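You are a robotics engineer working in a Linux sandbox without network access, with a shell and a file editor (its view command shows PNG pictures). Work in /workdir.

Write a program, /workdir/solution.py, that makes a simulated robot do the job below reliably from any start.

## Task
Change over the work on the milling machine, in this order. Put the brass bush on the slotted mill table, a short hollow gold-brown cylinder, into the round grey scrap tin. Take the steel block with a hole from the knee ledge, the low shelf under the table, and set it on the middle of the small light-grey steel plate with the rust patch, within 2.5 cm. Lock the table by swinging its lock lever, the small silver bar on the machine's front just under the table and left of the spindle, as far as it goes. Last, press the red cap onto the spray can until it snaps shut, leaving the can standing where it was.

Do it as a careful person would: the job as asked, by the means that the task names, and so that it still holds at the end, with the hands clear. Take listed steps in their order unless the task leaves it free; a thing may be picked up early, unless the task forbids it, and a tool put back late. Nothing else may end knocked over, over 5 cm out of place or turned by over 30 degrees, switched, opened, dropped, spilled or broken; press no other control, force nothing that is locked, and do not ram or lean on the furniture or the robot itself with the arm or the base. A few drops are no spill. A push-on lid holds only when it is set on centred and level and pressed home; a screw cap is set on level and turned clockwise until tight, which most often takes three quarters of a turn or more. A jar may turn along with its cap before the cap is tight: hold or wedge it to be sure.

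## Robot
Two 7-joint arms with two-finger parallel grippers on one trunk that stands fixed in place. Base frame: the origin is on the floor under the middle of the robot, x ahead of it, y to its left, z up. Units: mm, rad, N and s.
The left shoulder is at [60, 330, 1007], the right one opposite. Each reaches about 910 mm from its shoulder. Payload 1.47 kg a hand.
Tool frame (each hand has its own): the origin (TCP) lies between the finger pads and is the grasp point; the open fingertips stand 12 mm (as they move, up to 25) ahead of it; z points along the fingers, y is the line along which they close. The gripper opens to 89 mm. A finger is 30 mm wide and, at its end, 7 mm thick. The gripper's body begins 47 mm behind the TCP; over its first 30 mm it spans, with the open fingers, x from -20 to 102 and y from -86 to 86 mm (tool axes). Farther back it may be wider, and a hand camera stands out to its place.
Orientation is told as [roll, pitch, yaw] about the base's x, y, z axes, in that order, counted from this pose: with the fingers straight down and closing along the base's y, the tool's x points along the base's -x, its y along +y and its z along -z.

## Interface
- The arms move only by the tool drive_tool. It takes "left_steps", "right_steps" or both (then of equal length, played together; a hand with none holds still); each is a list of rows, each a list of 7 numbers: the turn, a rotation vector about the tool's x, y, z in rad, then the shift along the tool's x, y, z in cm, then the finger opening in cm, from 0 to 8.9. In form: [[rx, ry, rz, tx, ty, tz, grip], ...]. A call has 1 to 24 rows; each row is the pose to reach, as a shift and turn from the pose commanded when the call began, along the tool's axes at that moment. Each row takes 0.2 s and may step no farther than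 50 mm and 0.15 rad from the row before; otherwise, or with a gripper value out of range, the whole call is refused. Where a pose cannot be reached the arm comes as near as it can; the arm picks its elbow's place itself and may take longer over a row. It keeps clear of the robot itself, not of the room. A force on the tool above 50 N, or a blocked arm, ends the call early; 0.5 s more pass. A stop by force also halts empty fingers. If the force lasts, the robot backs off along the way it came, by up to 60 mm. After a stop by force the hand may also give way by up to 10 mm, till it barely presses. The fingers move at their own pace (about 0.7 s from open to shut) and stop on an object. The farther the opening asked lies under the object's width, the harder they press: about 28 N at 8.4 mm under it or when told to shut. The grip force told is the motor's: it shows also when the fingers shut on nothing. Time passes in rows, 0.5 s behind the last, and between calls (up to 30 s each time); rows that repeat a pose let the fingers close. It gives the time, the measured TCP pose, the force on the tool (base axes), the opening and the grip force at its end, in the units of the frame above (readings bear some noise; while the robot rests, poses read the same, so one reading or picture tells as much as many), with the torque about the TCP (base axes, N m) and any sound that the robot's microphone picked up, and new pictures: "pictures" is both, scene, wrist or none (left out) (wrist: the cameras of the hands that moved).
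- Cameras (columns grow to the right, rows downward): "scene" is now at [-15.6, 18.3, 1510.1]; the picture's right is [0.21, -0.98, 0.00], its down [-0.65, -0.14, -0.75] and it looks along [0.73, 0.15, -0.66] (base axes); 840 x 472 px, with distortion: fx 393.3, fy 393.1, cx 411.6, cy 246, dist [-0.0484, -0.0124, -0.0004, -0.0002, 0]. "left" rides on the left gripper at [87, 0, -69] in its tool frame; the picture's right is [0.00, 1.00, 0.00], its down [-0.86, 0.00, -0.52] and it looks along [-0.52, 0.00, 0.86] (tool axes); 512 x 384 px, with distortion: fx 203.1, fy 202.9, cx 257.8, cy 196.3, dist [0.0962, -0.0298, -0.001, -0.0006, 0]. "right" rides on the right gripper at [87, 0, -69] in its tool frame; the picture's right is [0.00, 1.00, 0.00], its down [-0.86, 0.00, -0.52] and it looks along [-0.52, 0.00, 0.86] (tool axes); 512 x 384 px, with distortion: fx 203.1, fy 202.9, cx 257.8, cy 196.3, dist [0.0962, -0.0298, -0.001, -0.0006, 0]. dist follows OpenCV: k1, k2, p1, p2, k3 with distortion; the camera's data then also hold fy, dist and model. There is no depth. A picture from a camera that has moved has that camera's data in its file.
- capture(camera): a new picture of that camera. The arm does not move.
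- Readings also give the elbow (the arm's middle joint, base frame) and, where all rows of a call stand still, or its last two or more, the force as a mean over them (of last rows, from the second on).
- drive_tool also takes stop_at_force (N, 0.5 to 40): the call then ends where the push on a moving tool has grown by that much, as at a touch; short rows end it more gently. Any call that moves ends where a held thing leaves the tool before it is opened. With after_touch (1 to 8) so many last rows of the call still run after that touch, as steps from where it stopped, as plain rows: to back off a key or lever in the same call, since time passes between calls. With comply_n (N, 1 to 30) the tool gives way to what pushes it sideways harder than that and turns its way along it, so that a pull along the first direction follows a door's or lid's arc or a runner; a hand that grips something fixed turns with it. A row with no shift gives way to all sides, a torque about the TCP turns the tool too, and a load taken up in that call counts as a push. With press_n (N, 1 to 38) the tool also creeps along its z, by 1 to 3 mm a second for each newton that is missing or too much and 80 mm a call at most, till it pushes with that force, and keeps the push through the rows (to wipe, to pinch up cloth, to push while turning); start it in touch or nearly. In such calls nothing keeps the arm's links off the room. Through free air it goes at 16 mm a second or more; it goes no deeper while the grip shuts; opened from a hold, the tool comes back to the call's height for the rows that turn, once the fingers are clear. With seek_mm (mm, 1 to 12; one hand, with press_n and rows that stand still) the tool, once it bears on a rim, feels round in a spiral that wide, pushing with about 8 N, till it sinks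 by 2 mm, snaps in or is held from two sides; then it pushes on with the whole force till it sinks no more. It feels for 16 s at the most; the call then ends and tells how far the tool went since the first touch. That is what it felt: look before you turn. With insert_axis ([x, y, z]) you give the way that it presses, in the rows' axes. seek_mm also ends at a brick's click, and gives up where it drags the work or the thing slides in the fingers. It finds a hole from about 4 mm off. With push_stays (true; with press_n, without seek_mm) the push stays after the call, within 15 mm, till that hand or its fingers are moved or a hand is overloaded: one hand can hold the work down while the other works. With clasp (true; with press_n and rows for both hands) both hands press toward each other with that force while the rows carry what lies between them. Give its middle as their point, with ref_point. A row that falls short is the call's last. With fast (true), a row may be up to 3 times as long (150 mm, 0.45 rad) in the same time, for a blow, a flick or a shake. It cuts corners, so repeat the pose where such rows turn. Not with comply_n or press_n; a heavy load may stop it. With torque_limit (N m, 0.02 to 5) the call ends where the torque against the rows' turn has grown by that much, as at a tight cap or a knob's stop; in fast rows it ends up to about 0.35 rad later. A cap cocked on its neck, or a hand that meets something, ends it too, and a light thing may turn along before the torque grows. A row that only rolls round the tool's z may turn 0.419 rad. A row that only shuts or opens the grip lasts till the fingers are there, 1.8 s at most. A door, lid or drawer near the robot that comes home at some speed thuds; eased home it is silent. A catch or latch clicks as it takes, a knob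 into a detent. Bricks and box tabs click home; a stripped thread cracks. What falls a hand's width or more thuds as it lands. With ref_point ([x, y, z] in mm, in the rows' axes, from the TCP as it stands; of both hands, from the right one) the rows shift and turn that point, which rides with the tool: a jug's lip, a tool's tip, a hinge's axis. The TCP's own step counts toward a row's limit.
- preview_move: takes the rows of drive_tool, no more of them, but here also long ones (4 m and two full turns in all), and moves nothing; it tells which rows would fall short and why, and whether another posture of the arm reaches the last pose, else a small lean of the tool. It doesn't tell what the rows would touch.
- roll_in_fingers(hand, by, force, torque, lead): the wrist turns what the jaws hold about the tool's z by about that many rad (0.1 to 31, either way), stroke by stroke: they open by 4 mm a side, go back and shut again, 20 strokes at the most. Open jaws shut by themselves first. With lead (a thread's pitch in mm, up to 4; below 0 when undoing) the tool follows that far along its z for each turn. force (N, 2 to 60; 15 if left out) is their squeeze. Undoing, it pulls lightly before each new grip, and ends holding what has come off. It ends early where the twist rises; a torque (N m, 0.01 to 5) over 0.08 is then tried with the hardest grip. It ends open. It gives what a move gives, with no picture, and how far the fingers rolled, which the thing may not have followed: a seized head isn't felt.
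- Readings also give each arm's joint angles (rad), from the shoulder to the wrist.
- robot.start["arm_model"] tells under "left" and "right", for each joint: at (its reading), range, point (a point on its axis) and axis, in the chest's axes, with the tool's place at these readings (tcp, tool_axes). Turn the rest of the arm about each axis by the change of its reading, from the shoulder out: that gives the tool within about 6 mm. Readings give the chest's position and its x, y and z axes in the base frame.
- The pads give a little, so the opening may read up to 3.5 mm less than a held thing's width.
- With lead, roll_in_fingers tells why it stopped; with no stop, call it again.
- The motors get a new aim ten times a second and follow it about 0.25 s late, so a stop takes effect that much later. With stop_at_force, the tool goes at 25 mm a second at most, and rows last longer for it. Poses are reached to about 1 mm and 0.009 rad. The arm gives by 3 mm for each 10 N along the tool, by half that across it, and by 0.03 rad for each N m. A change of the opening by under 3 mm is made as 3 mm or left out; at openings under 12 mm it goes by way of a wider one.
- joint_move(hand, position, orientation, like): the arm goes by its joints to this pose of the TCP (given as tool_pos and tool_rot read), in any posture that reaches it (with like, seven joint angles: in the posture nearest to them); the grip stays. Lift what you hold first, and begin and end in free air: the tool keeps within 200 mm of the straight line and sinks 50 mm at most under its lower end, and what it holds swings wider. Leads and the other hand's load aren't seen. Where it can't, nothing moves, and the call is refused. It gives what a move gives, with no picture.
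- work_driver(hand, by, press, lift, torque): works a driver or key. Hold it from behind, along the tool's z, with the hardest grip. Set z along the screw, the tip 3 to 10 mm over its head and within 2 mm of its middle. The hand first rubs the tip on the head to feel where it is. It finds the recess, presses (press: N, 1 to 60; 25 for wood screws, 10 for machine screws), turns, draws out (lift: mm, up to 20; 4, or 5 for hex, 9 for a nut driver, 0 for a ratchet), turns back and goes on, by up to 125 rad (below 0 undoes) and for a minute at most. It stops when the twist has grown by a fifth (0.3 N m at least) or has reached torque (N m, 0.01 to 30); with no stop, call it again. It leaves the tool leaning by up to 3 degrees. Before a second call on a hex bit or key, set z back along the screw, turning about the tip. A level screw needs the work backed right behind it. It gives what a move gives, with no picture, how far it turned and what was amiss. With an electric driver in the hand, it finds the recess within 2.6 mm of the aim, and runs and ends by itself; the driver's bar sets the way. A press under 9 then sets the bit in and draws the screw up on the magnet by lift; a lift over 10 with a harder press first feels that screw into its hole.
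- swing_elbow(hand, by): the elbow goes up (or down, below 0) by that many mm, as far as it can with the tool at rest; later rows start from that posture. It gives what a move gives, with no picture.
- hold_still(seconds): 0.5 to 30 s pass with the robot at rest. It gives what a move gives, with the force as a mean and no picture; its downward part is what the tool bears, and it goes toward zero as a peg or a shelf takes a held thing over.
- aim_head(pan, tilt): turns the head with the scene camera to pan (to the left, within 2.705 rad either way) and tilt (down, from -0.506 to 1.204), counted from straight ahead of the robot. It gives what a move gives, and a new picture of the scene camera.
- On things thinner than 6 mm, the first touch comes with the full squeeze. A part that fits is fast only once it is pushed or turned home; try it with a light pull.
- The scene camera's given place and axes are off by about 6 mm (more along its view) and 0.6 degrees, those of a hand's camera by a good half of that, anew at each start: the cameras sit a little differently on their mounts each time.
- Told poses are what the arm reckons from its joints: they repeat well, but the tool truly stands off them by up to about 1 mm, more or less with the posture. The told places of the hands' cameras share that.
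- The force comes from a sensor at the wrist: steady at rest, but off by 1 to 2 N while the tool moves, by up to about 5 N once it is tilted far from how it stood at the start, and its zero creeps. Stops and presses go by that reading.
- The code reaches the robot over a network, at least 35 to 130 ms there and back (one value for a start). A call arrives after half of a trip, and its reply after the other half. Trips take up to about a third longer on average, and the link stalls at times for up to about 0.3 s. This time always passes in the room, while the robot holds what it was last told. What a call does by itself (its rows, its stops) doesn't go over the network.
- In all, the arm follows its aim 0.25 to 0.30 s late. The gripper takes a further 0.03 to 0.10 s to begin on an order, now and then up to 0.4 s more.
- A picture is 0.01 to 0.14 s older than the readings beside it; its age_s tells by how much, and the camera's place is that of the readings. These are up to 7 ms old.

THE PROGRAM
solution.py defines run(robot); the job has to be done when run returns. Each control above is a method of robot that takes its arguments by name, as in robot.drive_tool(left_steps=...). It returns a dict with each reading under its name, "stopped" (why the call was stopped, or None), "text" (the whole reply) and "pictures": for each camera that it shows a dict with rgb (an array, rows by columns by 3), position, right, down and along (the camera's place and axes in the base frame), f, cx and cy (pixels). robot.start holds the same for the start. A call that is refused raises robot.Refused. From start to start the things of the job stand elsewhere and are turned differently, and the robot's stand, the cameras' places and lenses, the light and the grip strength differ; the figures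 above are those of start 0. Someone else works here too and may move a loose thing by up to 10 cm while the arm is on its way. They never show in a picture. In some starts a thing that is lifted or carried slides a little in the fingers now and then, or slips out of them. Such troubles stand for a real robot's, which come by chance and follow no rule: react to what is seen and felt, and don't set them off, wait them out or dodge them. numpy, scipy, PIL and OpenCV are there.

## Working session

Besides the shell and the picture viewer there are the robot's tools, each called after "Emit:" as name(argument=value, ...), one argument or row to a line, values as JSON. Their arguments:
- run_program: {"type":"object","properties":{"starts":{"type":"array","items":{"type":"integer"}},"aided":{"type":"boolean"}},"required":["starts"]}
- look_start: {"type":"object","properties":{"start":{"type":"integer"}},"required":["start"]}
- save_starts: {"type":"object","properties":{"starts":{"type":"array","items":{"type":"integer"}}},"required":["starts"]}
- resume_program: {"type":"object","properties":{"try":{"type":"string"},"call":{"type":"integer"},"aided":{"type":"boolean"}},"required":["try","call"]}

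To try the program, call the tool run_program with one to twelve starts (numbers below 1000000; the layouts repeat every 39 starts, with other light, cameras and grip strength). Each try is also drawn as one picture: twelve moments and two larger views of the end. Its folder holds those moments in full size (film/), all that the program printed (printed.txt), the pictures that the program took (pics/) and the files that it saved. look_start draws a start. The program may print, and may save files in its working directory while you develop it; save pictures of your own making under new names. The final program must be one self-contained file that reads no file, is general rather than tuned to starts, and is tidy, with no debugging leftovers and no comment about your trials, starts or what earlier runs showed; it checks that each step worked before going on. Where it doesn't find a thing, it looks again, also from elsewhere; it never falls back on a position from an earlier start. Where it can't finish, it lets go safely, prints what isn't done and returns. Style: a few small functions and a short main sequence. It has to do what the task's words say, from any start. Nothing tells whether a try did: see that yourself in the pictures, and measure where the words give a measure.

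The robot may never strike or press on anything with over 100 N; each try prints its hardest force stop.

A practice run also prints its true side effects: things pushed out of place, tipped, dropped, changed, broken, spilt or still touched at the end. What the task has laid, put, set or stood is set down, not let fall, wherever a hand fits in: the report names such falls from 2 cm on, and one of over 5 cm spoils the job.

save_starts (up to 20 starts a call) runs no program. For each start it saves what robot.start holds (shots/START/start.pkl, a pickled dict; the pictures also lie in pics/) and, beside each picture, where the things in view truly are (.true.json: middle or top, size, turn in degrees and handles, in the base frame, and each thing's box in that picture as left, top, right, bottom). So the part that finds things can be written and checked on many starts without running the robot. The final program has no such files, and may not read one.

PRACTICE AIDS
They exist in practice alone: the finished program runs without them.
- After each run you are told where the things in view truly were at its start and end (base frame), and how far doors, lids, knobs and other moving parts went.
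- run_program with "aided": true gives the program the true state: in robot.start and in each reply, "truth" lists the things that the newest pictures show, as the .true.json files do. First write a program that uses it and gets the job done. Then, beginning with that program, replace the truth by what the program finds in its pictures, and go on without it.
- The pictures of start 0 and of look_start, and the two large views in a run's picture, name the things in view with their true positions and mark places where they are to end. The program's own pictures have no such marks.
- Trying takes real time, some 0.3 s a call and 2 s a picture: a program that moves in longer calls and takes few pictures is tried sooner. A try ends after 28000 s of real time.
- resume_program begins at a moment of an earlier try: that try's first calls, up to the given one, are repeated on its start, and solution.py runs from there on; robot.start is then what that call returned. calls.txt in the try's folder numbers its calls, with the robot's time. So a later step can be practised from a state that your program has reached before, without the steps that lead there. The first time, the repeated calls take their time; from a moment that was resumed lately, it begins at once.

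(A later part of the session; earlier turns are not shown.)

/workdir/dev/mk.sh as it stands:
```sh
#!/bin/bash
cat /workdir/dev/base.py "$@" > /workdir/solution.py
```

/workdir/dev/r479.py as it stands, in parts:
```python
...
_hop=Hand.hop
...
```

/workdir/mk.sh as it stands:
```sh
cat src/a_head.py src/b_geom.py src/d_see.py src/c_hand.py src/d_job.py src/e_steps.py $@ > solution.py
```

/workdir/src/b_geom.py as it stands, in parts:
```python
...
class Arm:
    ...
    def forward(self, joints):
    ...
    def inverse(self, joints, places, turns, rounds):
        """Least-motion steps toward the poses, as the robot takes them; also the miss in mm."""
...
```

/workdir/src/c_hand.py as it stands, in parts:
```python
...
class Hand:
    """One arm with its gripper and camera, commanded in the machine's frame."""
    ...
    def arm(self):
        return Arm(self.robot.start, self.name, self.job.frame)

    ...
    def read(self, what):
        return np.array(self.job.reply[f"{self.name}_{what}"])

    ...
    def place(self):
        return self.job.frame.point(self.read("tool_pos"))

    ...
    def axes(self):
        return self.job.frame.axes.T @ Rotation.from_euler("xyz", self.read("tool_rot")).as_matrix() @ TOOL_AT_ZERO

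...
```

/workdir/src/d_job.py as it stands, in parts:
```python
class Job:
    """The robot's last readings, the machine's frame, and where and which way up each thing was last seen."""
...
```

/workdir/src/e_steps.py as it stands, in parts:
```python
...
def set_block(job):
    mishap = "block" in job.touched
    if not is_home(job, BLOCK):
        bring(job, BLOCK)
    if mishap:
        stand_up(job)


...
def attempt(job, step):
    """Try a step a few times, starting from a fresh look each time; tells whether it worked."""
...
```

View /workdir/runs/073_start785/film.png

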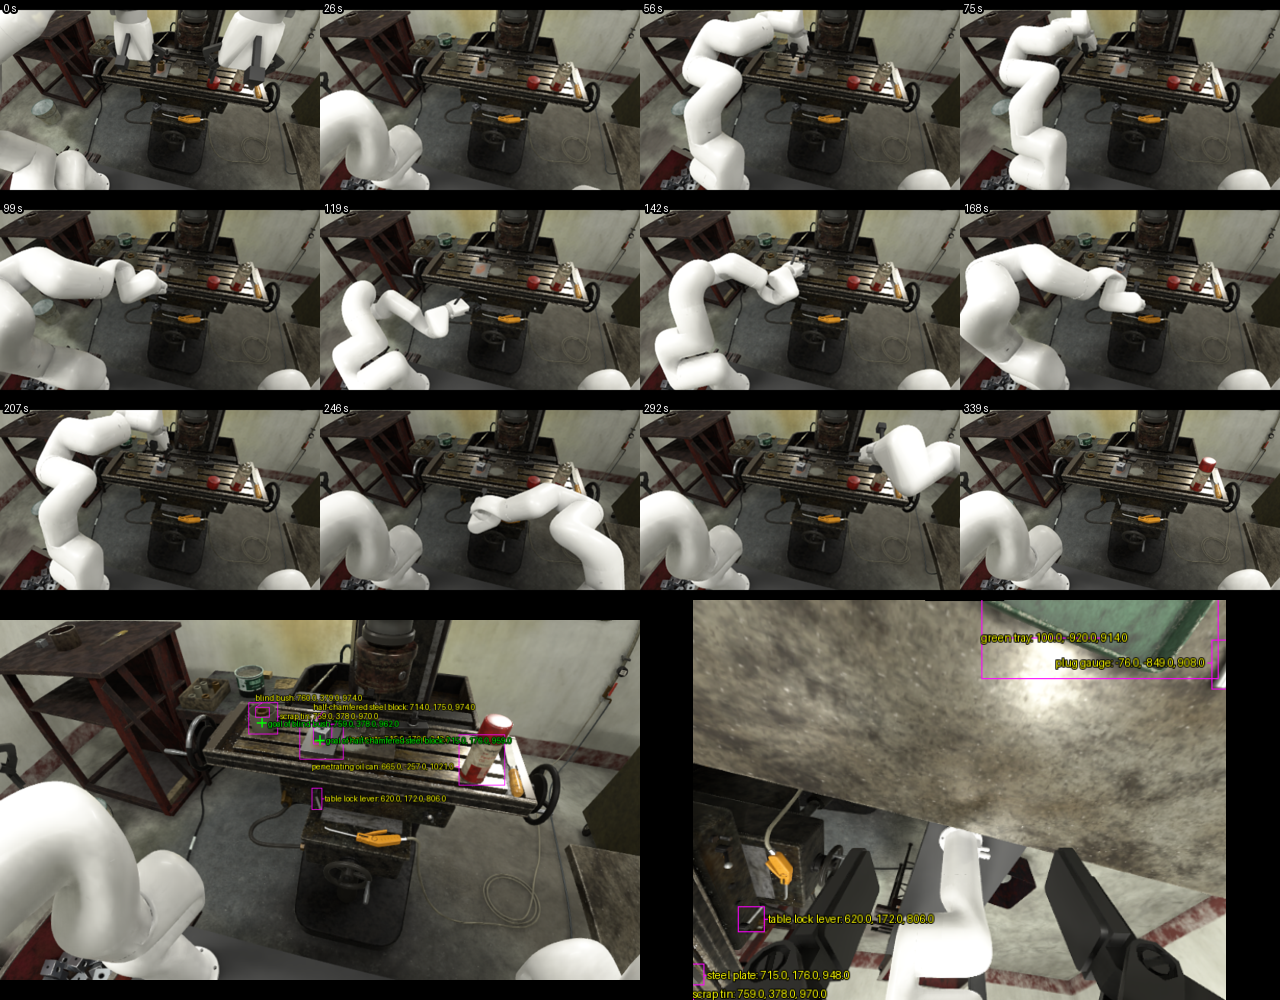

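```bash
cd /workdir && cat > dev/post.py <<'E'


import inspect
np.set_printoptions(suppress=True, linewidth=200, precision=2)
_line=Hand.line; _hop=Hand.hop
def line(self,place,axes=None,step=30.,**k):
    j0=self.read('joint angles'); who=[f.function for f in inspect.stack()[1:5] if f.function not in('line','move','follow')][0]
    tcp,tool,_,_=self.arm.forward(j0[None]); turn=self.axes if axes is None else axes
    sw=Rotation.from_matrix(turn@tool[0].T).as_rotvec(); j=j0[None]
    n=1+int(max(np.linalg.norm(place-tcp[0])/40,abs(sw).max()/.2))
    for s in np.arange(1,n+1)/n: j,miss=self.arm.inverse(j,tcp+s*(place-tcp),Rotation.from_rotvec(s*sw).as_matrix()@tool,3)
    r=_line(self,place,axes,step,**k); j1=self.read('joint angles')
    if ON and (abs(j1-j0).max()>.25): print(f"{self.job.reply['clock']:.0f}{self.name[0]} {who} {self.place.round()} t{math.degrees(math.acos(-self.axes[2,2])):.0f} got {j1} pred {j[0] if abs(j[0]-j1).max()>.15 else 'ok'}")
    return r
def hop(self,joints):
    if ON: print('  hop',joints)
    return _hop(self,joints)
Hand.line=line; Hand.hop=hop; ON=[]
def run(robot):
    job=Job(robot)
    attempt(job,find_work); attempt(job,scrap_bush); ON.append(1)
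    try: set_block(job)
    except Failed as e: print(e)
E
sh mk.sh dev/post.py
```

```text
(no output)
```

Emit:
run_program(
  starts=[785],
)

```text
start 785: the program ran to its end; ended at 163 s after 82 calls; force stops 0; side effects: none; picture: runs/074_start785/film.png
truly, at the start (base frame, mm): blind bush middle [715.0, 176.0, 978.0], turned -90.0 degrees; scrap tin middle [759.0, 377.0, 970.0], turned 163.0 degrees; half-chamfered steel block middle [586.0, 174.0, 747.0], turned -38.0 degrees; steel plate middle [715.0, 176.0, 948.0], turned -90.0 degrees; table lock lever middle [620.0, 165.0, 815.0], turned to 0.0 degrees (shut 0.0, open 70.0); penetrating oil can middle [665.0, -257.0, 1021.0], turned -63.0 degrees; quill lock lever middle [743.0, -98.0, 1332.0], turned to 0.0 degrees (shut 0.0, open 80.0); spindle middle [775.0, 30.0, 1168.0], turned to 0.0 degrees (shut 0.0, open 360.0)
truly, at the end (base frame, mm): blind bush middle [759.0, 374.0, 974.0], turned -58.0 degrees; scrap tin middle [759.0, 376.0, 970.0], turned 163.0 degrees; half-chamfered steel block middle [715.0, 175.0, 974.0], turned -14.0 degrees; steel plate middle [715.0, 176.0, 948.0], turned -90.0 degrees; table lock lever middle [620.0, 165.0, 815.0], turned to 0.0 degrees (shut 0.0, open 70.0); penetrating oil can middle [665.0, -257.0, 1021.0], turned -63.0 degrees; spindle middle [775.0, 30.0, 1168.0], turned to 0.0 degrees (shut 0.0, open 360.0); green tray middle [100.0, -920.0, 914.0], turned -89.0 degrees; quill middle [775.0, 30.0, 1292.0], slid to -0.0 (shut 0.0, open 60.0); plug gauge middle [-76.0, -849.0, 908.0], turned -75.0 degrees; mill table middle [749.0, 54.0, 911.0], slid to 0.0 (shut -60.0, open 60.0); left table handwheel middle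 [708.0, 586.0, 873.0], turned to 0.0 degrees (shut 0.0, open 360.0)
truly, parts that move: table lock lever turns from 0 (shut) to 70 (open) degrees: 0 at the start, 0 to 0 on the way, 0 at the end; quill lock lever turns from 0 (shut) to 80 (open) degrees: 0 at the start, 0 to 0 on the way, 0 at the end; spindle turns from 0 (shut) to 360 (open) degrees: 0 at the start, 0 to 0 on the way, 0 at the end; quill slides from 0 (shut) to 60 (open) mm: -0 at the start, -0 to -0 on the way, -0 at the end; saddle lock lever turns from 0 (shut) to 70 (open) degrees: 0 at the start, 0 to 0 on the way, 0 at the end; mill table slides from -60 (shut) to 60 (open) mm: 0 at the start, 0 to 0 on the way, 0 at the end; right table handwheel turns from 0 (shut) to 360 (open) degrees: 0 at the start, 0 to 0 on the way, 0 at the end; left table handwheel turns from 0 (shut) to 360 (open) degrees: 0 at the start, 0 to 0 on the way, 0 at the end
  hop [ 0.01 -0.59  0.08  2.52 -0.18  0.26  0.26]
  hop [-0.03 -0.17  0.39  2.48 -0.83  0.24  1.13]
  hop [ 0.5  -0.28 -0.14  2.43 -0.45  0.34  0.42]
  hop [ 1.03 -0.39 -0.68  2.38 -0.09  0.44 -0.27]
111l begin_best [-240.  124. 1049.] t72 got [ 1.55 -0.62 -1.23  2.74 -0.07 -0.53 -0.57] pred ok
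116l approach [-241.  124.  816.] t72 got [ 2.33 -1.18 -2.25  2.62 -0.41 -1.06 -0.96] pred ok
131l take [-239.  124. 1024.] t72 got [ 1.66 -0.65 -1.4   2.74 -0.2  -0.56 -0.56] pred ok
133l lower [-198.  186. 1023.] t72 got [ 1.8  -0.23 -1.46  2.69  0.25 -0.82 -0.35] pred ok
139l lower [ -68.  151. 1022.] t72 got [ 2.61 -0.54 -2.13  2.16  0.44 -0.73 -0.73] pred ok
150l unbend [ -69.  151. 1100.] t41 got [ 3.05 -0.97 -1.68  0.67  1.77 -1.31 -2.75] pred [ 3.05 -0.06 -2.96  1.93 -0.09  0.42  0.08]
  hop [ 0.16 -0.99 -0.21  2.43  0.06  1.82 -0.01]
  hop [ 0.12 -0.91 -0.17  2.61 -0.04  1.13  0.06]
  hop [ 0.08 -0.82 -0.12  2.78 -0.14  0.43  0.13]
  hop [ 0.01 -0.59  0.08  2.52 -0.18  0.26  0.26]
```

```bash
cd /workdir && ls && wc -l src/*.py && cat src/a_head.py src/b_geom.py
```

```text
an.py
blk.py
blk2.py
cam.py
capm.py
cases.py
chk.py
cover.py
cp.py
dbg.py
dev
dims.py
ds.py
edit.py
ev.py
evm.py
fake.py
final_v1.py
final_v2.py
final_v3.py
final_v4.py
final_v5.py
final_v6.py
fing.py
fing2.py
fp.py
frames.py
holds.py
hops.pkl
hopstat.py
hv.py
hv2.py
hv3.py
kin.py
lg.py
lg2.py
log.pkl
lv.py
lv2.py
lv3.py
mk.sh
mka.sh
mm.py
mont.py
ortho.py
ov.py
p22.py
pics
pics_mont.py
plan.py
plan2.py
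plb.py
plb2.py
plev.py
plx.py
psing.py
runs
sb.py
sb2.py
shots
show.py
slips.py
solution.py
sp.py
sp2.py
src
src_v1
src_v2
src_v3
src_v4
src_v5
src_v6
src_v7
src_v8
start0
t1.py
t10.py
t2.py
t3.py
t4.py
t5.py
t6.py
t7.py
t8.py
t9.py
tab.py
tb.py
tinb.py
tinm.py
tip.py
tip2.py
tn.py
tn2.py
tr.py
v
zb.py
zc.py
   69 src/a_head.py
  168 src/b_geom.py
  166 src/c_hand.py
   51 src/d_job.py
  252 src/d_see.py
  379 src/e_steps.py
 1085 total
"""Change over the work on the milling machine: bush into the tin, block onto the plate, lock the table, cap the can.

Places are in the machine's frame, which is found in the first pictures: origin on the floor under the spindle,
x into the machine, y to its left, z up, in mm. A thing's place is (x, y, height of its top, turn).
"""
import contextlib
import itertools
import math
from dataclasses import dataclass, replace
from functools import cached_property

import cv2
import numpy as np
from scipy.spatial.transform import Rotation
from scipy.stats import gmean

UP = np.array([0.0, 0.0, 1.0])
TOOL_AT_ZERO = np.diag([-1.0, 1.0, -1.0])
OPEN = 89.0
ATTEMPTS = 5

# The machine's build.
TABLE_Z, LEDGE_Z = 940.0, 728.0
CLEAR_Z = 1070.0  # above the low things on the table
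PORCH_X = -240.0  # free space in front of the table
SHAFT_Y = 124.0  # where the hand goes up and down there, so that what it lifts stays over a bare part of the ledge
LEVER_PIVOT = np.array([-155.0, 145.0, 815.0])
LEVER_TRAVEL = math.radians(70)
LEVER_BOX = (-165, -152, 86, 148, 809, 825, 7)  # round the open lever

# Where a hand goes to look over the table and the ledge.
LEFT, MIDDLE, RIGHT = (PORCH_X, 260, 1150), (PORCH_X, 30, 1150), (PORCH_X, -220, 1200)
FAR_LEFT, FAR_RIGHT = (PORCH_X, 380, 1120), (PORCH_X, -320, 1230)
LEDGE, LEDGE_RIGHT = (PORCH_X, SHAFT_Y, 960), (PORCH_X - 30, 30, 900)

# What the arms keep clear of, as boxes with rounded corners: x from, to, y from, to, z from, to, radius.
MACHINE = [
    (-177, 120, -445, 490, 882, 940, 0),        # table
    (-130, 80, -530, -460, 770, 985, 0),        # handwheels
    (-130, 80, 505, 600, 770, 985, 0),
    (-140, 120, -275, 266, 740, 882, 0),        # saddle
    (-195, -140, -212, -192, 790, 845, 0),      # saddle lock lever
    (-277, 120, -168, 164, 0, 728, 0),          # knee
    (-390, -277, -90, 90, 0, 690, 0),           # its handwheel
    (-260, -195, -140, 0, 728, 762, 0),         # air gun
    (-110, 60, -72, 95, 940, 965, 0),           # fixture, its clamps and studs
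    (-10, 45, -160, 165, 940, 995, 0),
    (15, 15, 124, 124, 940, 1045, 12),
    (15, 15, -112, -112, 940, 1045, 12),
    (0, 0, 0, 0, 1025, 1090, 18),               # cutter and spindle
    (0, 0, 0, 0, 1085, 1400, 78),
    (-174, 400, -120, 100, 1380, 2100, 0),      # head
    (190, 500, -120, 120, 0, 2100, 0),          # column
    (-100, -15, -160, -70, 1310, 1400, 0),      # quill lock lever
    (25, 25, -240, -120, 1403, 1477, 37),       # feed lever
    (-70, 25, -340, -260, 1440, 1560, 10),
    (-290, -70, -510, -330, 1520, 1750, 10),
    (-105, -105, 175, 175, 1405, 1650, 80),     # lamp
    (-1600, -235, -1400, -520, 0, 1000, 0),     # bench and what stands on it
]
# The robot's own platform and mast, its shoulders, and its arms when they are parked, in the base frame.
TRUNK = [(-150, 175, -440, 440, 0, 745, 0), (-60, -60, 0, 0, 0, 1650, 50)]
SHOULDERS = [(60, 60, 330, 330, 0, 1085, 80), (60, 60, -330, -330, 0, 1085, 80)]
PARKED = {"left": [(20, 60, 240, 330, 1085, 1400, 70), (60, 220, 330, 720, 1120, 1400, 70)],
          "right": [(20, 60, -330, -240, 1085, 1400, 70), (60, 220, -720, -330, 1120, 1400, 70)]}


class Failed(Exception):
    """A step, or one attempt at it, did not work."""


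# ---------------------------------------------------------------- geometry

def about_z(angle):
    return Rotation.from_rotvec(UP * angle).as_matrix()


def wrap(angle, period):
    return (angle + period / 2) % period - period / 2


def aim(heading, tilt):
    """Tool axes with the fingers leaning forward by tilt along heading, and the camera on top."""
    return Rotation.from_euler("ZYZ", [heading, math.pi - tilt, math.pi]).as_matrix()


def dipped(axes, angle):
    """Tool axes with the fingers leaning less by that angle."""
    return axes @ Rotation.from_rotvec([0, -angle, 0]).as_matrix()


def tips_ahead(opening):
    """How far the fingertips, which swing on links, stand ahead of the TCP."""
    return math.sqrt(55 ** 2 - (opening / 2 - 9) ** 2) - 30


def hand_balls(opening):
    """Balls (x, y, z, radius) in the tool frame that cover the hand; the fingers count as thin."""
    half, tip = opening / 2, tips_ahead(opening)
    balls = [(92, 0, -78, 27), (60, 0, -105, 14), (0, 0, -140, 44), (0, 0, -190, 46), (0, 0, -245, 54)]
    for side in (1, -1):
        balls += [(x, side * (half + 4), tip - back, 0) for x in (-9, 9) for back in (6, 32)]
        balls += [(0, side * (half + 24), tip - 62, 18), (0, side * (half / 2 + 46), -65, 18),
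                  (0, side * 22, -68, 22), (0, side * 14, -100, 36)]
    return np.array(balls, float)


def room_to(boxes, centres, radii):
    """The smallest gap between boxes and each set of balls."""
    boxes = np.array(boxes, float)
    at = centres[:, :, None, :]
    out = np.maximum(np.maximum(boxes[:, 0:6:2] - at, at - boxes[:, 1:6:2]), 0)
    level = np.maximum(np.hypot(out[..., 0], out[..., 1]) - boxes[:, 6], 0)
    gap = np.hypot(level, out[..., 2])
    return (np.where(gap > 0, gap, -5).min(2) - radii).min(1)


class Arm:
    """Kinematics of one arm in the machine's frame, for many postures at once."""

    def __init__(self, start, name, frame):
        model, chest = start["arm_model"][name], np.array(start["chest position"])
        self.frame = frame
        self.rest = np.array(model["at"])
        self.points = frame.point(np.array(model["point"]) + chest)
        self.axes = np.array(model["axis"]) @ frame.axes
        self.tcp = frame.point(np.array(model["tcp"]) + chest)
        self.tool = frame.axes.T @ np.array(model["tool_axes"]).T
        self.low, self.high = np.array(model["range"]).T
        self.low[3] = 0.42  # the elbow is straight here
        self.shoulder = self.points[0]
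        self.body = TRUNK + PARKED["right" if name == "left" else "left"]

    def forward(self, joints):
        turn, shift = np.tile(np.eye(3), (len(joints), 1, 1)), np.zeros((len(joints), 3))
        points, axes = [], []
        for point, axis, angle in zip(self.points, self.axes, (joints - self.rest).T):
            points.append(turn @ point + shift)
            axes.append(turn @ axis)
            turn = turn @ Rotation.from_rotvec(np.outer(angle, axis)).as_matrix()
            shift = points[-1] - turn @ point
        return turn @ self.tcp + shift, turn @ self.tool, np.stack(points, 1), np.stack(axes, 1)

    def slopes(self, joints):
        """The tool's pose, and how each joint shifts (in 300 mm) and turns it."""
        tcp, tool, points, axes = self.forward(joints)
        return tcp, tool, np.concatenate([np.cross(axes, tcp[:, None] - points) / 300, axes], 2)

    def is_definite(self, joints):
        """Whether the tool's pose and the third joint pin each posture down; if not, joint_move may take another."""
        slope = self.slopes(joints)[2]
        minors = np.linalg.det([np.delete(slope, joint, 1) for joint in range(7)])
        return (-self.axes[0, 2] * minors[2] > 0.27 * np.linalg.norm(minors, axis=0)) & (joints[:, 5] > 0.15)

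    def inverse(self, joints, places, turns, rounds):
        """Least-motion steps toward the poses, as the robot takes them; also the miss in mm."""
        for left in range(rounds, -1, -1):
            tcp, tool, slope = self.slopes(joints)
            miss = np.hstack([(places - tcp) / 300, Rotation.from_matrix(turns @ tool.transpose(0, 2, 1)).as_rotvec()])
            if not left:
                return joints, 300 * np.linalg.norm(miss, axis=1)
            pull = np.linalg.solve(slope.transpose(0, 2, 1) @ slope + 1e-3 * np.eye(6), miss[..., None])
            step = (slope @ pull)[..., 0]
            joints = np.clip(joints + step / np.maximum(1, abs(step).max(1, keepdims=True) / 0.3), self.low, self.high)

    def elbow_up(self, places, turns, lean):
        """Postures for the poses with the elbow up, leaning sideways by about lean."""
        wrist = places - 247 * turns[:, :, 2] - self.shoulder
        joints = np.tile([0, -0.2, 0, 1.9, 0, 0.8, 0.0], (len(places), 1))
        joints[:, 0] = (np.arctan2(wrist[:, 1], wrist[:, 0]) + self.frame.yaw + lean) * self.axes[0, 2]
        joints[:, 2] = -lean * self.axes[0, 2]
        return self.inverse(joints, places, turns, 25)[0]

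    def posture(self, heading, lean, elbow, wrist):
        return np.array([(heading + self.frame.yaw) * self.axes[0, 2], lean, 0, elbow, 0, wrist, 0])

    def way(self, start, goal, boxes, variant=0):
        """Postures from start to goal in short hops: direct if there is room, else with the hand drawn in."""
        hands = self.forward(np.array([start, goal]))[0] - self.shoulder
        first, last = (self.posture(math.atan2(y, x), -0.75, 2.15, 1.8) for x, y, _ in hands)
        corners = itertools.combinations_with_replacement((start, first, last, goal), 2)
        plain = np.array([[start, one, two, goal] for one, two in corners])
        varied = np.tile(plain, (8, 1, 1))
        varied[:, 1:3] += np.random.default_rng(variant).normal(0, 0.2, (len(varied), 2, 7))
        ways = np.clip(varied if variant else np.vstack([plain, varied]), self.low, self.high)
        passed = np.linspace(ways[:, :-1], ways[:, 1:], 11, axis=2)
        rooms = self.room(passed.reshape(-1, 7), OPEN, boxes).reshape(len(ways), -1)
        lengths = np.linalg.norm(np.diff(ways, axis=1), axis=2)
        price = (np.repeat(lengths, 11, 1) * (1 + (np.maximum(55 - rooms, 0) / 15) ** 3)).sum(1)
        price[-len(varied):] *= 1.3
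        price[~(self.is_definite(ways[:, 1]) & self.is_definite(ways[:, 2]))] = np.inf
        room = rooms[price.argmin()]
        if np.isinf(price.min()) or room[np.argmax(room > 3):].min() < 3:  # a tight spot may be left, not entered
            return None
        hops = np.vstack([np.linspace(a, b, 2 + int(abs(b - a)[:6].max()))[1:]
                          for a, b in itertools.pairwise(ways[price.argmin()]) if abs(b - a).max() > 0.01] or [goal])
        return hops[self.is_definite(hops)]

    def room(self, joints, opening, boxes):
        """The smallest gap between each posture and the boxes or the rest of the robot."""
        tcp, tool, points, _ = self.forward(joints)
        balls = hand_balls(opening)
        hand = np.concatenate([tcp[:, None] + balls[:, :3] @ tool.transpose(0, 2, 1), points[:, 5:6]], 1)
        radii = np.append(balls[:, 3], 62)
        links = np.stack([points[:, 3] + share * (points[:, 5] - points[:, 3]) for share in (0, 0.3, 0.65)], 1)
        return np.min([room_to(boxes, hand, radii), room_to(boxes, links, 72),
                       room_to(self.body + SHOULDERS, self.frame.to_base(hand), radii),
                       room_to(self.body, self.frame.to_base(links), 72)], 0)

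    def trace(self, joints, routes, boxes):
        """Follow routes of (place, axes, opening); gives the least room (mm) and joint slack (rad) on each."""
        room, slack = np.full(len(joints), np.inf), np.full(len(joints), np.inf)
        for leg in zip(*routes):
            places, turns, openings = (np.array(part) for part in zip(*leg))
            tcp, tool, _, _ = self.forward(joints)
            swing = Rotation.from_matrix(turns @ tool.transpose(0, 2, 1)).as_rotvec()
            count = 1 + int(max(np.linalg.norm(places - tcp, axis=1).max() / 40, abs(swing).max() / 0.2))
            for share in np.arange(1, count + 1) / count:
                joints, miss = self.inverse(joints, tcp + share * (places - tcp),
                                            Rotation.from_rotvec(share * swing).as_matrix() @ tool, 3)
                room = np.minimum(room, self.room(joints, openings[0], boxes))
                free = np.minimum(joints - self.low, self.high - joints).min(1)
                slack = np.minimum(slack, np.where(miss < 2, free, -1))
        return room, slack


class Frame:
    """Where the machine stands in the base frame."""

    def __init__(self, x=0.0, y=0.0, yaw=0.0):
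        self.origin, self.yaw, self.axes = np.array([x, y, 0.0]), yaw, about_z(yaw)

    def point(self, in_base):
        return (in_base - self.origin) @ self.axes

    def to_base(self, point):
        return point @ self.axes.T + self.origin
```

```bash
cd /workdir && cat src/c_hand.py
```

```text
# ---------------------------------------------------------------- moving

class Hand:
    """One arm with its gripper and camera, commanded in the machine's frame."""

    def __init__(self, job, name):
        self.job, self.robot, self.name = job, job.robot, name
        self.opening, self.parked, self.trail = OPEN, False, []
        self.eye_error, self.cast = calibrate(View(self.robot.start["pictures"][name], job.frame), self)

    @cached_property
    def arm(self):
        return Arm(self.robot.start, self.name, self.job.frame)

    def view(self):
        picture = self.robot.capture(camera=self.name)["pictures"][self.name]
        return View(picture, self.job.frame, self.axes @ self.eye_error, self.cast)

    def views(self):
        """A view from here, then others from farther back."""
        yield self.view()
        for _ in range(2):
            self.move(self.place - [35, 0, 0])
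            yield self.view()

    def read(self, what):
        return np.array(self.job.reply[f"{self.name}_{what}"])

    @property
    def place(self):
        return self.job.frame.point(self.read("tool_pos"))

    @property
    def axes(self):
        return self.job.frame.axes.T @ Rotation.from_euler("xyz", self.read("tool_rot")).as_matrix() @ TOOL_AT_ZERO

    @property
    def force(self):
        return self.read("ft_force") @ self.job.frame.axes

    @property
    def holding(self):
        return self.opening == 0 and self.read("gripper_width") > 20

    def bearing(self, place):
        return math.atan2(*(place[:2] - self.arm.shoulder[:2])[::-1])

    def drive(self, poses, **limits):
        """One call through the poses; gives why it stopped early, or None."""
        place, axes = self.place, self.axes
        rows = [[*Rotation.from_matrix(axes.T @ turn).as_rotvec().tolist(), *((to - place) @ axes / 10).tolist(),
                 self.opening / 10] for to, turn in poses]
        self.job.reply = self.robot.drive_tool(**{self.name + "_steps": rows}, **limits)
        self.job.heard += "".join(line for line in self.job.reply["text"].splitlines() if line.startswith("heard"))
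        return self.job.reply["stopped"]

    def line(self, place, axes=None, step=30.0, **limits):
        """Go straight, easing in and out; gives why it stopped early, or None."""
        start, turn = self.place, self.axes
        self.trail.append((start, turn))
        swing = Rotation.from_matrix(turn.T @ (turn if axes is None else axes)).as_rotvec()
        count = math.ceil(1.57 * max(np.linalg.norm(place - start) / step, np.linalg.norm(swing) / 0.13, 0.1))
        poses = [(start + share * (place - start), turn @ Rotation.from_rotvec(share * swing).as_matrix())
                 for share in (1 - np.cos(np.arange(1, count + 1) / count * math.pi)) / 2]
        for first in range(0, count, 24):
            stopped = self.drive(poses[first:first + 24], **limits)
            if stopped:
                return stopped
        return None

    def move(self, place, axes=None, **how):
        stopped = self.line(place, axes, **how)
        if stopped or np.linalg.norm(self.place - place) > 6:
            raise Failed(f"the {self.name} hand did not get through ({stopped or 'out of reach'})")

    def follow(self, route, **how):
        for place, axes, _ in route:
            self.move(place, axes, **how)

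    def hop(self, joints):
        """One move by the joints; tells whether the arm took the posture."""
        frame, (place, axes, _, _) = self.job.frame, self.arm.forward(joints[None])
        angles = Rotation.from_matrix(frame.axes @ axes[0] @ TOOL_AT_ZERO).as_euler("xyz")
        self.job.reply = self.robot.joint_move(hand=self.name, position=frame.to_base(place[0]).tolist(),
                                               orientation=angles.tolist(), like=joints.tolist())
        if self.job.reply["stopped"]:
            raise Failed(f"the {self.name} arm was stopped ({self.job.reply['stopped']})")
        return abs(self.read("joint angles") - joints).max() < 0.2

    def unbend(self):
        """Raise the hand and dip its fingers, where there is room, till the arm's posture is definite."""
        for _ in range(2):
            joints, pose = self.read("joint angles")[None], (self.place + 30 * UP, dipped(self.axes, 0.55), OPEN)
            if self.arm.is_definite(joints)[0] or self.arm.trace(joints, [[pose]], self.job.boxes())[0][0] < 10:
                return
            self.line(*pose[:2])

    def swing(self, goal):
        """Go by the joints into a posture, by another way if the robot refuses one; tells whether there was a way."""
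        self.unbend()
        for variant in range(4):
            way = self.arm.way(self.read("joint angles"), goal, self.job.boxes(), variant)
            with contextlib.suppress(self.robot.Refused):
                if way is not None and all(map(self.hop, way)):
                    return True
        return False

    def park(self):
        """Turn the arm out to its own side, clear of the work and of the other arm."""
        posture = self.arm.posture(1.25 if self.name == "left" else -1.25, -0.35, 1.9, 1.65)
        self.parked = self.parked or self.swing(posture)
        if not self.parked:
            raise Failed(f"no free way to park the {self.name} arm")

    def grip(self, opening):
        self.opening = opening
        self.drive([(self.place, self.axes)] * 4)
        return float(self.read("gripper_width"))


def costs(hand, options, joints, boxes):
    """The price of each (preference, route): low with room to spare and slack in the joints, endless if blocked."""
    room, slack = hand.arm.trace(joints, [route for _, route in options], boxes)
    price = np.array([preference for preference, _ in options])
    price = price + 0.1 * np.maximum(20 - room, 0) ** 2 + 150 * np.maximum(0.45 - slack, 0) ** 2
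    return np.where((room > 1) & (slack > 0.03), price, np.inf)


def best_from_here(hand, options, boxes):
    """The best of the routes for a hand that goes on from its present posture."""
    price = costs(hand, options, np.tile(hand.read("joint angles"), (len(options), 1)), boxes)
    if np.isinf(price.min()):
        raise Failed("no free way on from here")
    return options[price.argmin()][1]


def entries(arm, poses, leans):
    """Definite postures from which to enter the poses, with the fingers dipped if need be, and their prices."""
    places, turns, _ = (np.array(part) for part in zip(*poses))
    joints, price = np.zeros((len(poses), 7)), np.full(len(poses), np.inf)
    for dip in (1.1, 0.6, 0):
        tried = arm.elbow_up(places, dipped(turns, dip), leans)
        good = arm.is_definite(tried)
        joints[good], price[good] = tried[good], 7 * dip
    return joints, price + 2 * abs(leans) + abs(joints[:, 4])


def begin_best(hands, options_for, boxes):
    """Choose a hand, a posture and a route; park the other hand and bring this one to the route's start."""
    choices = []
    for hand in hands:
        options, leans = zip(*itertools.product(options_for(hand), (-0.7, 0, 0.7)))
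        joints, price = entries(hand.arm, [route[0] for _, route in options], np.array(leans))
        price += costs(hand, options, joints, boxes) + 1.5 * hand.parked
        choices += [(price[i], hand, options[i][1], joints[i]) for i in np.argsort(price)[:3] if np.isfinite(price[i])]
    for _, hand, route, joints in sorted(choices, key=lambda choice: choice[0]):
        for other in hands:
            if other is not hand:
                other.park()
        hand.parked = False
        if hand.swing(joints):
            hand.follow(route[:1])
            return hand, route
    raise Failed("neither hand has a free way there")
```

```bash
cd /workdir && cat src/d_job.py src/e_steps.py
```

```text
class Job:
    """The robot's last readings, the machine's frame, and where and which way up each thing was last seen."""

    def __init__(self, robot):
        self.robot, self.reply, self.frame = robot, robot.start, Frame()
        self.seen, self.kinds, self.touched, self.heard = {}, dict(KINDS), set(), ""
        self.hands = [Hand(self, name) for name in ("left", "right")]

    def box(self, name, cut=0):
        x, y, top, _ = self.seen[name]
        return x, x, y, y, top - self.kinds[name].height, top - cut, self.kinds[name].width / 2

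    def boxes(self, errand=None):
        """What is in the way; on an errand not its thing, nor the part of its target that the hand works at."""
        cuts = {errand.thing: math.inf, errand.target: errand.overlap} if errand else {}
        return MACHINE + [self.box(name, cuts.get(name, 0)) for name in self.seen
                          if cuts.get(name, 0) < KINDS[name].height]

    def spot(self, view, name):
        """Note where the view shows the thing, if it does; half the fit will do where it was last seen."""
        sightings, tumbled = [], TUMBLED.get(name, []) if name in self.touched else []
        for kind in [KINDS[name], *tumbled]:
            pose, fit = find(view, kind)
            stayed = name in self.seen and fit > 0 and np.linalg.norm((pose - self.seen[name])[:3]) < 12
            if fit > kind.least / (2 if stayed else 1):
                sightings.append((fit / kind.least, pose, kind))
        if sightings:
            _, self.seen[name], self.kinds[name] = max(sightings, key=lambda sighting: sighting[0])
        return bool(sightings)

    def scan(self, hand, names):
        """Which of the things, and of the bulky ones not seen so far, the hand's camera shows."""
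        view = hand.view()
        found = {name for name in names | {"tin", "plate", "can", "cap"} - set(self.seen) if self.spot(view, name)}
        if "cap" in found and self.seen["cap"][2] > TABLE_Z + KINDS["can"].height:
            self.seen["can"] = self.seen["cap"] - [0, 0, CAP.rest, 0]
            found.add("can")
        if "tin" in found and holds_brass(view, self.seen["tin"]):
            self.seen["bush"] = self.seen["tin"] + [0, 0, BUSH.rest, 0]
            found.add("bush")
        return found

    def look(self, hand, name):
        """See the thing afresh from close by; gives how far it is from where it was last seen."""
        before = self.seen[name]
        for view in hand.views():
            if self.spot(view, name):
                return np.linalg.norm((self.seen[name] - before)[:3])
        raise Failed(f"the {name} is not where it was")


# ---------------------------------------------------------------- carrying

@dataclass
class Errand:
    """How a thing is taken and set down on its target."""
    thing: str
    target: str
    grips: list         # tilt of the hand in degrees and depth under the thing's top, best first
    gape: float         # of the fingers on the way to it
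    play: float         # by how much they open beyond its width to let go
    carry: float        # height of the thing's top on the way
    rest: float         # height of its top over the target's when it is down
    overlap: float      # how far the hand reaches down past the target's top
    within: float       # how near the target's middle it has to end
    stand_off: float    # from where the camera sees the target past the thing
    views: tuple        # from where to look for both


BUSH = Errand("bush", "tin", [(15, 20), (22, 19), (30, 14), (15, 10), (22, 10), (38, 8)], gape=70, play=5,
              carry=1062, rest=-3, overlap=60, within=28, stand_off=25, views=(LEFT, FAR_LEFT, MIDDLE, RIGHT))
BLOCK = Errand("block", "plate", [(tilt, 9) for tilt in (35, 45, 55, 63, 72)], gape=62, play=20, carry=1030,
               rest=36, overlap=0, within=17, stand_off=135, views=(LEFT, LEDGE, LEDGE_RIGHT, FAR_LEFT, MIDDLE))
TIPPED_BLOCK = replace(BLOCK, grips=[(tilt, 14) for tilt in (12, 18, 24, 30)])
CAP = Errand("cap", "can", [(tilt, 14) for tilt in (42, 50, 34, 58)], gape=OPEN, play=23, carry=1162,
             rest=15, overlap=35, within=5, stand_off=95, views=(RIGHT, FAR_RIGHT, MIDDLE, LEFT))


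def view_routes(place):
    best = 55 if place[2] > 1000 else 40
    for heading, tilt in itertools.product((0, -0.4, 0.4, -0.8, 0.8), (best, best - 10, best - 20, best + 10)):
        pose = np.array(place, float), aim(heading, math.radians(tilt)), OPEN
        yield 8 * abs(heading) + abs(best - tilt) / 4, [pose]


def scan_from(job, place, names):
    """Which of the things are seen from that place; none if no hand gets there."""
    with contextlib.suppress(Failed):
        hand, _ = begin_best(job.hands, lambda hand: view_routes(place), job.boxes())
        hand.grip(OPEN)
        return job.scan(hand, names)
    return set()


def is_home(job, errand):
    """Look from one place after another till the thing and its target are both seen; is it on the target's middle?"""
    missing = {errand.thing, errand.target}
    for place in errand.views:
        missing -= scan_from(job, place, missing)
        if not missing:
            x, y, z, _ = job.seen[errand.thing] - job.seen[errand.target]
            return math.hypot(x, y) < errand.within and abs(z - errand.rest) < 20
    raise Failed("did not find the " + " and the ".join(sorted(missing)))


def way_in(place, height):
    """Corners of the way from the porch to a place: across the table, or down past its edge."""
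    if place[2] > TABLE_Z:
        return [np.array([PORCH_X, place[1], height]), np.array([place[0], place[1], height]), place]
    return [np.array([PORCH_X, SHAFT_Y, height]), np.array([PORCH_X, SHAFT_Y, place[2]]), place]


def level(direction):
    return direction - UP * direction[2]


def put_routes(job, hand, errand, axes, hold):
    """Routes (look, above, down, clear) that keep the thing level; hold is its top's middle in the tool frame."""
    goal, width = job.seen[errand.target][:3] + UP * errand.rest, job.kinds[errand.thing].width
    for off in (0, -0.5, 0.5):
        turn = aim(hand.bearing(goal) + off, math.acos(-axes[2, 2]))
        down = goal - turn @ hold
        above = down + UP * (errand.carry - goal[2])
        look = above - errand.stand_off * about_z(hand.bearing(goal) + off)[:, 0]
        clear = down + UP * max(60, CLEAR_Z - down[2])
        yield 4 * abs(off), [(look, turn, width), (above, turn, width),
                             (down, turn, width + errand.play), (clear, turn, width + errand.play)]


def tip_routes(job, hand, errand, axes, hold):
    """Routes (high, low, down) that stand the held block on an edge, leaning well toward the hand."""
    goal, middle = job.seen[errand.target][:3] + 26 * UP, hold - 20 * axes[2]
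    for off in np.arange(-3, 4) * 0.25:
        turn = aim(hand.bearing(goal) + off, math.radians(86))
        yield 4 * abs(off), [(goal - turn @ middle + height * UP, turn, errand.gape) for height in (100, 20, 0)]


def grasp_headings(hand, spot, period):
    """(Price, heading) near the hand's bearing, square to a thing's sides or so nearly that it will follow."""
    bearing = hand.bearing(spot)
    if not period:
        return [(4 * abs(off), bearing + off) for off in np.arange(-5, 6) * 0.3]
    squares = wrap(spot[3] - bearing, math.pi / 2) + np.array([-1, 0, 1]) * math.pi / 2
    return [(4 * abs(off + skew) + 40 * abs(skew), bearing + off + skew)
            for off in squares for skew in (0, -0.2, 0.2) if abs(off + skew) < 1.7]


def room_for(box, place, axes, opening):
    """The gap between a box and the hand in a pose."""
    balls = hand_balls(opening)
    return room_to([box], place + balls[None, :, :3] @ axes.T, balls[:, 3])[0]


def hover_over(grasp, axes, opening):
    """From where the hand looks before it grasps; lower and farther back where the lever is in the way."""
    places = (grasp + up * UP - back * level(axes[:, 2]) for up, back in ((58, 35), (36, 60)))
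    return max(places, key=lambda place: min(room_for(LEVER_BOX, place, axes, opening), 16))


def fetch_routes(job, hand, errand):
    """Routes from the porch to the hover (third pose), the grasp, up to carrying height and on to the target."""
    spot, kind = job.seen[errand.thing], job.kinds[errand.thing]
    headings = grasp_headings(hand, spot, kind.period)
    if errand is TIPPED_BLOCK:  # along its bore, if that lies level
        headings = [(price, heading) for price, heading in headings if abs(wrap(heading - spot[3], kind.period)) < 0.3]
    for (rank, (tilt, depth)), (price, heading) in itertools.product(enumerate(errand.grips), headings):
        axes = aim(heading, math.radians(tilt))
        hold = depth * axes[2] + [0, 0, tips_ahead(kind.width) - 13]
        grasp = spot[:3] - axes @ hold
        height = grasp[2] + errand.carry - spot[2]
        route = [(place, axes, errand.gape)
                 for place in way_in(hover_over(grasp, axes, errand.gape), height + 25) + [grasp]]
        route += [(place, axes, kind.width) for place in way_in(grasp + 18 * UP, height)[::-1]]
        if spot[2] > TABLE_Z:
            route[-1] = route[-2]
        price += max(8 - room_for(job.box(errand.target), *route[3]), 0) ** 2
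        price += 0.2 * max(12 - min(room_for(LEVER_BOX, *pose) for pose in route[2:5]), 0) ** 2
        for extra, rest in (tip_routes if errand is TIPPED_BLOCK else put_routes)(job, hand, errand, axes, hold):
            yield 1.5 * rank + price + extra, route + rest


def approach(job, errand):
    """Bring a hand just above the thing and look at it afresh from there; gives the hand and its route on."""
    hand, route = begin_best(job.hands, lambda hand: fetch_routes(job, hand, errand), job.boxes(errand))
    hand.grip(errand.gape)
    hand.follow(route[1:3])
    for _ in range(ATTEMPTS):
        moved = job.look(hand, errand.thing)
        route = best_from_here(hand, [(price, route[2:]) for price, route in fetch_routes(job, hand, errand)],
                               job.boxes(errand))
        hand.follow(route[:1])
        if moved < 12:
            break
    return hand, route


def take(job, hand, route, errand):
    """Grasp the thing and lift it."""
    job.touched.add(errand.thing)
    hand.follow(route[1:2], stop_at_force=8)
    width = hand.grip(0)
    if not 0.7 < width / job.kinds[errand.thing].width < 1.2:
        hand.grip(errand.gape)
        raise Failed(f"the fingers shut to {width:.0f} mm, not on the {errand.thing}")
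    hand.trail = []
    hand.follow(route[2:5])


def hold_of(hand, errand):
    """Where the middle of the held thing's top is, in the tool frame."""
    kind = hand.job.kinds[errand.thing]
    pose, fit = find_held(hand.view(), kind, hand)
    if not hand.holding or fit < kind.least / 2:
        raise Failed(f"the {errand.thing} is not in the fingers as it was taken")
    return (pose[:3] - hand.place) @ hand.axes


def lower(job, hand, errand):
    """Carry the held thing over its target, looking at both afresh, and lower it till it bears."""
    hold = hold_of(hand, errand)
    for _ in range(ATTEMPTS):
        route = best_from_here(hand, list(put_routes(job, hand, errand, hand.axes, hold)), job.boxes(errand))
        hand.follow(route[:1])
        if job.look(hand, errand.target) < 12:
            break
    axes, goal = route[0][1], job.seen[errand.target][:3] + UP * errand.rest
    down = goal - axes @ hold_of(hand, errand)
    hand.move(down + UP * (errand.carry - goal[2]), axes)
    touched = hand.line(down - 30 * UP, axes, step=5, stop_at_force=3)
    if not touched or not hand.holding or hand.place[2] > down[2] + 16:
        raise Failed(f"the {errand.thing} did not come to rest on the {errand.target}")


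def withdraw(hand):
    """Rise above the things on the table; from under it, come out to the porch first."""
    place = hand.place
    if place[2] < CLEAR_Z:
        corners = way_in(place, CLEAR_Z)
        for corner in corners[1:2] if place[2] > TABLE_Z else corners[1::-1]:
            hand.move(corner)


def recover(hand):
    """After a mishap: set what is still held back where it came from, and get clear."""
    if hand.holding and hand.trail:
        (place, axes), *back = hand.trail
        for pose in back[::-1]:
            hand.line(*pose)
        hand.line(place - 8 * UP, axes, step=5, stop_at_force=4)
    if hand.holding:
        hand.grip(min(hand.read("gripper_width") + 20, OPEN))
    if hand.place[2] < LEDGE_Z + 35:
        hand.line(hover_over(hand.place, hand.axes, hand.opening), stop_at_force=8)
    withdraw(hand)


def press_shut(job, hand):
    """Press the held cap down bit by bit till it is heard to snap; then ease off."""
    for _ in range(12):
        if "snap" in job.heard or hand.force[2] > 32 or hand.line(hand.place - 4 * UP, step=2):
            break
    if "snap" not in job.heard:
        raise Failed("the cap did not snap shut")
    hand.line(hand.place + UP * 0.7 * hand.force[2], step=4)


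def bring(job, errand):
    """Take the thing to its target, leave it there, and see that it stays."""
    hand, route = approach(job, errand)
    take(job, hand, route, errand)
    lower(job, hand, errand)
    if errand is CAP:
        press_shut(job, hand)
    hand.grip(min(job.kinds[errand.thing].width + errand.play, OPEN))
    hand.line(hand.place + 60 * UP, step=15)
    job.seen[errand.thing] = job.seen[errand.target] + [0, 0, errand.rest, 0]
    withdraw(hand)
    if not is_home(job, errand):
        raise Failed(f"the {errand.thing} is off the middle of the {errand.target}")


def tip_over(job, hand):
    """Let the held block settle on the plate with its next face up."""
    routes = tip_routes(job, hand, BLOCK, hand.axes, hold_of(hand, BLOCK))
    high, low, down = best_from_here(hand, list(routes), job.boxes(BLOCK))
    hand.follow([high])
    hand.follow([low], stop_at_force=8)
    if not hand.line(down[0] - 20 * UP, step=5, stop_at_force=3) or not hand.holding:
        raise Failed("the block did not come to rest on the plate")
    hand.grip(BLOCK.gape)
    hand.follow([high])


def stand_up(job):
    """Tip the block over on the plate, in case it has tumbled, till its top is up and it is on the middle."""
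    for _ in range(ATTEMPTS):
        hand, route = approach(job, TIPPED_BLOCK)
        upright = top_is_up(hand.view(), job.seen["block"])
        if upright:
            withdraw(hand)
        else:
            take(job, hand, route, TIPPED_BLOCK)
            tip_over(job, hand)
        if not is_home(job, BLOCK):
            bring(job, BLOCK)
        if upright:
            return
    raise Failed("the block does not stand upright")


# ---------------------------------------------------------------- the steps

def find_work(job):
    """Find the machine in the hands' pictures, from higher up if need be, and the tall things on its table."""
    for _ in range(ATTEMPTS):
        frame, fit = find_machine([hand.view() for hand in job.hands])
        if fit > 0.25:
            job.frame = frame
            return scan_from(job, RIGHT, set())
        for hand in job.hands:
            hand.line(hand.place + [-10, 0, 20])
    raise Failed("did not find the milling machine")


def scrap_bush(job):
    if not is_home(job, BUSH):
        bring(job, BUSH)


def set_block(job):
    mishap = "block" in job.touched
    if not is_home(job, BLOCK):
        bring(job, BLOCK)
    if mishap:
        stand_up(job)


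def cap_can(job):
    if not (is_home(job, CAP) and "snap" in job.heard):
        job.heard = ""
        bring(job, CAP)


def see_lever(hand):
    """The lever's pivot and angle."""
    for view in hand.views():
        pose, fit = find_lever(view)
        if fit > 0.55:
            return pose[:3], pose[3]
    raise Failed("did not find the lever")


def lever_strokes(pivot, axes):
    """TCP places for two strokes of the shut fingers: down on the bar while it goes lightly, then,
    for leverage where it gets stiff, with their side against its very end."""
    def stroke(angles, reach, finger):
        return [pivot + Rotation.from_rotvec([angle, 0, 0]).apply([-14, -reach, 4.5]) - axes @ finger
                for angle in angles]
    return stroke(np.linspace(-0.2, 0.88, 7), 50, [-15, -7, 13]), stroke((0.8, LEVER_TRAVEL), 61, [-1, -9, 13])


def lever_routes(pivot):
    for heading, tilt in itertools.product((0, -0.3, 0.3), (74, 66)):
        axes = aim(heading, math.radians(tilt))
        light, stiff = lever_strokes(pivot, axes)
        places = way_in(light[0] - [75, 0, 0], 1060) + light[::3] + stiff
        yield 10 * abs(heading) + (74 - tilt) / 4, [(place, axes, 0) for place in places]


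def push_home(hand, way, firm, most):
    """Push harder bit by bit, straight along way, till a firm push gains no more ground; then ease off."""
    free = hand.force
    for _ in range(45):
        before, push = hand.place, free - hand.force
        stopped = hand.line(before + 3.3 * way - 0.3 * (push - (push @ way) * way))
        push = free - hand.force
        if stopped or push @ way > most or (push @ way > firm and (hand.place - before) @ way < 0.2):
            break
    hand.line(hand.place - 0.6 * push)


def lock_table(job):
    """Swing the lever round till it gives no more, and see that it stands at its stop."""
    hand, route = begin_best(job.hands, lambda hand: lever_routes(LEVER_PIVOT), job.boxes())
    hand.grip(0)
    hand.follow(route[1:3])
    axes = route[0][1]
    light, stiff = lever_strokes(see_lever(hand)[0], axes)
    hand.move(light[0], axes, stop_at_force=8)
    beside = stiff[0] - [0, 12, 0]
    for place in [*light[1:], beside + 14 * UP, beside]:
        hand.line(place, axes)
    push_home(hand, np.array([0, 0.92, -0.39]), firm=33, most=43)
    hand.line(hand.place - [30, 0, 0], axes, step=10)  # out along its axle, so as not to drag it back
    hand.move(route[2][0] - 20 * UP, axes)
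    if see_lever(hand)[1] < LEVER_TRAVEL - 0.07:
        raise Failed("the lever is short of its stop")
    withdraw(hand)


def attempt(job, step):
    """Try a step a few times, starting from a fresh look each time; tells whether it worked."""
    for _ in range(ATTEMPTS):
        try:
            step(job)
            return True
        except (Failed, job.robot.Refused) as trouble:
            print(f"{step.__name__}: {trouble}")
        for hand in job.hands:
            with contextlib.suppress(Failed, job.robot.Refused):
                recover(hand)
    return False


def park(job):
    for hand in job.hands:
        hand.park()


def run(robot):
    steps = [(scrap_bush, "bush into the tin"), (set_block, "block onto the plate"),
             (lock_table, "lock the table"), (cap_can, "cap onto the can")]
    job = Job(robot)
    if attempt(job, find_work):
        while steps and attempt(job, steps[0][0]):
            steps.pop(0)
        attempt(job, park)
    print("Not done: " + "; ".join(words for _, words in steps) if steps else "All done.")
```

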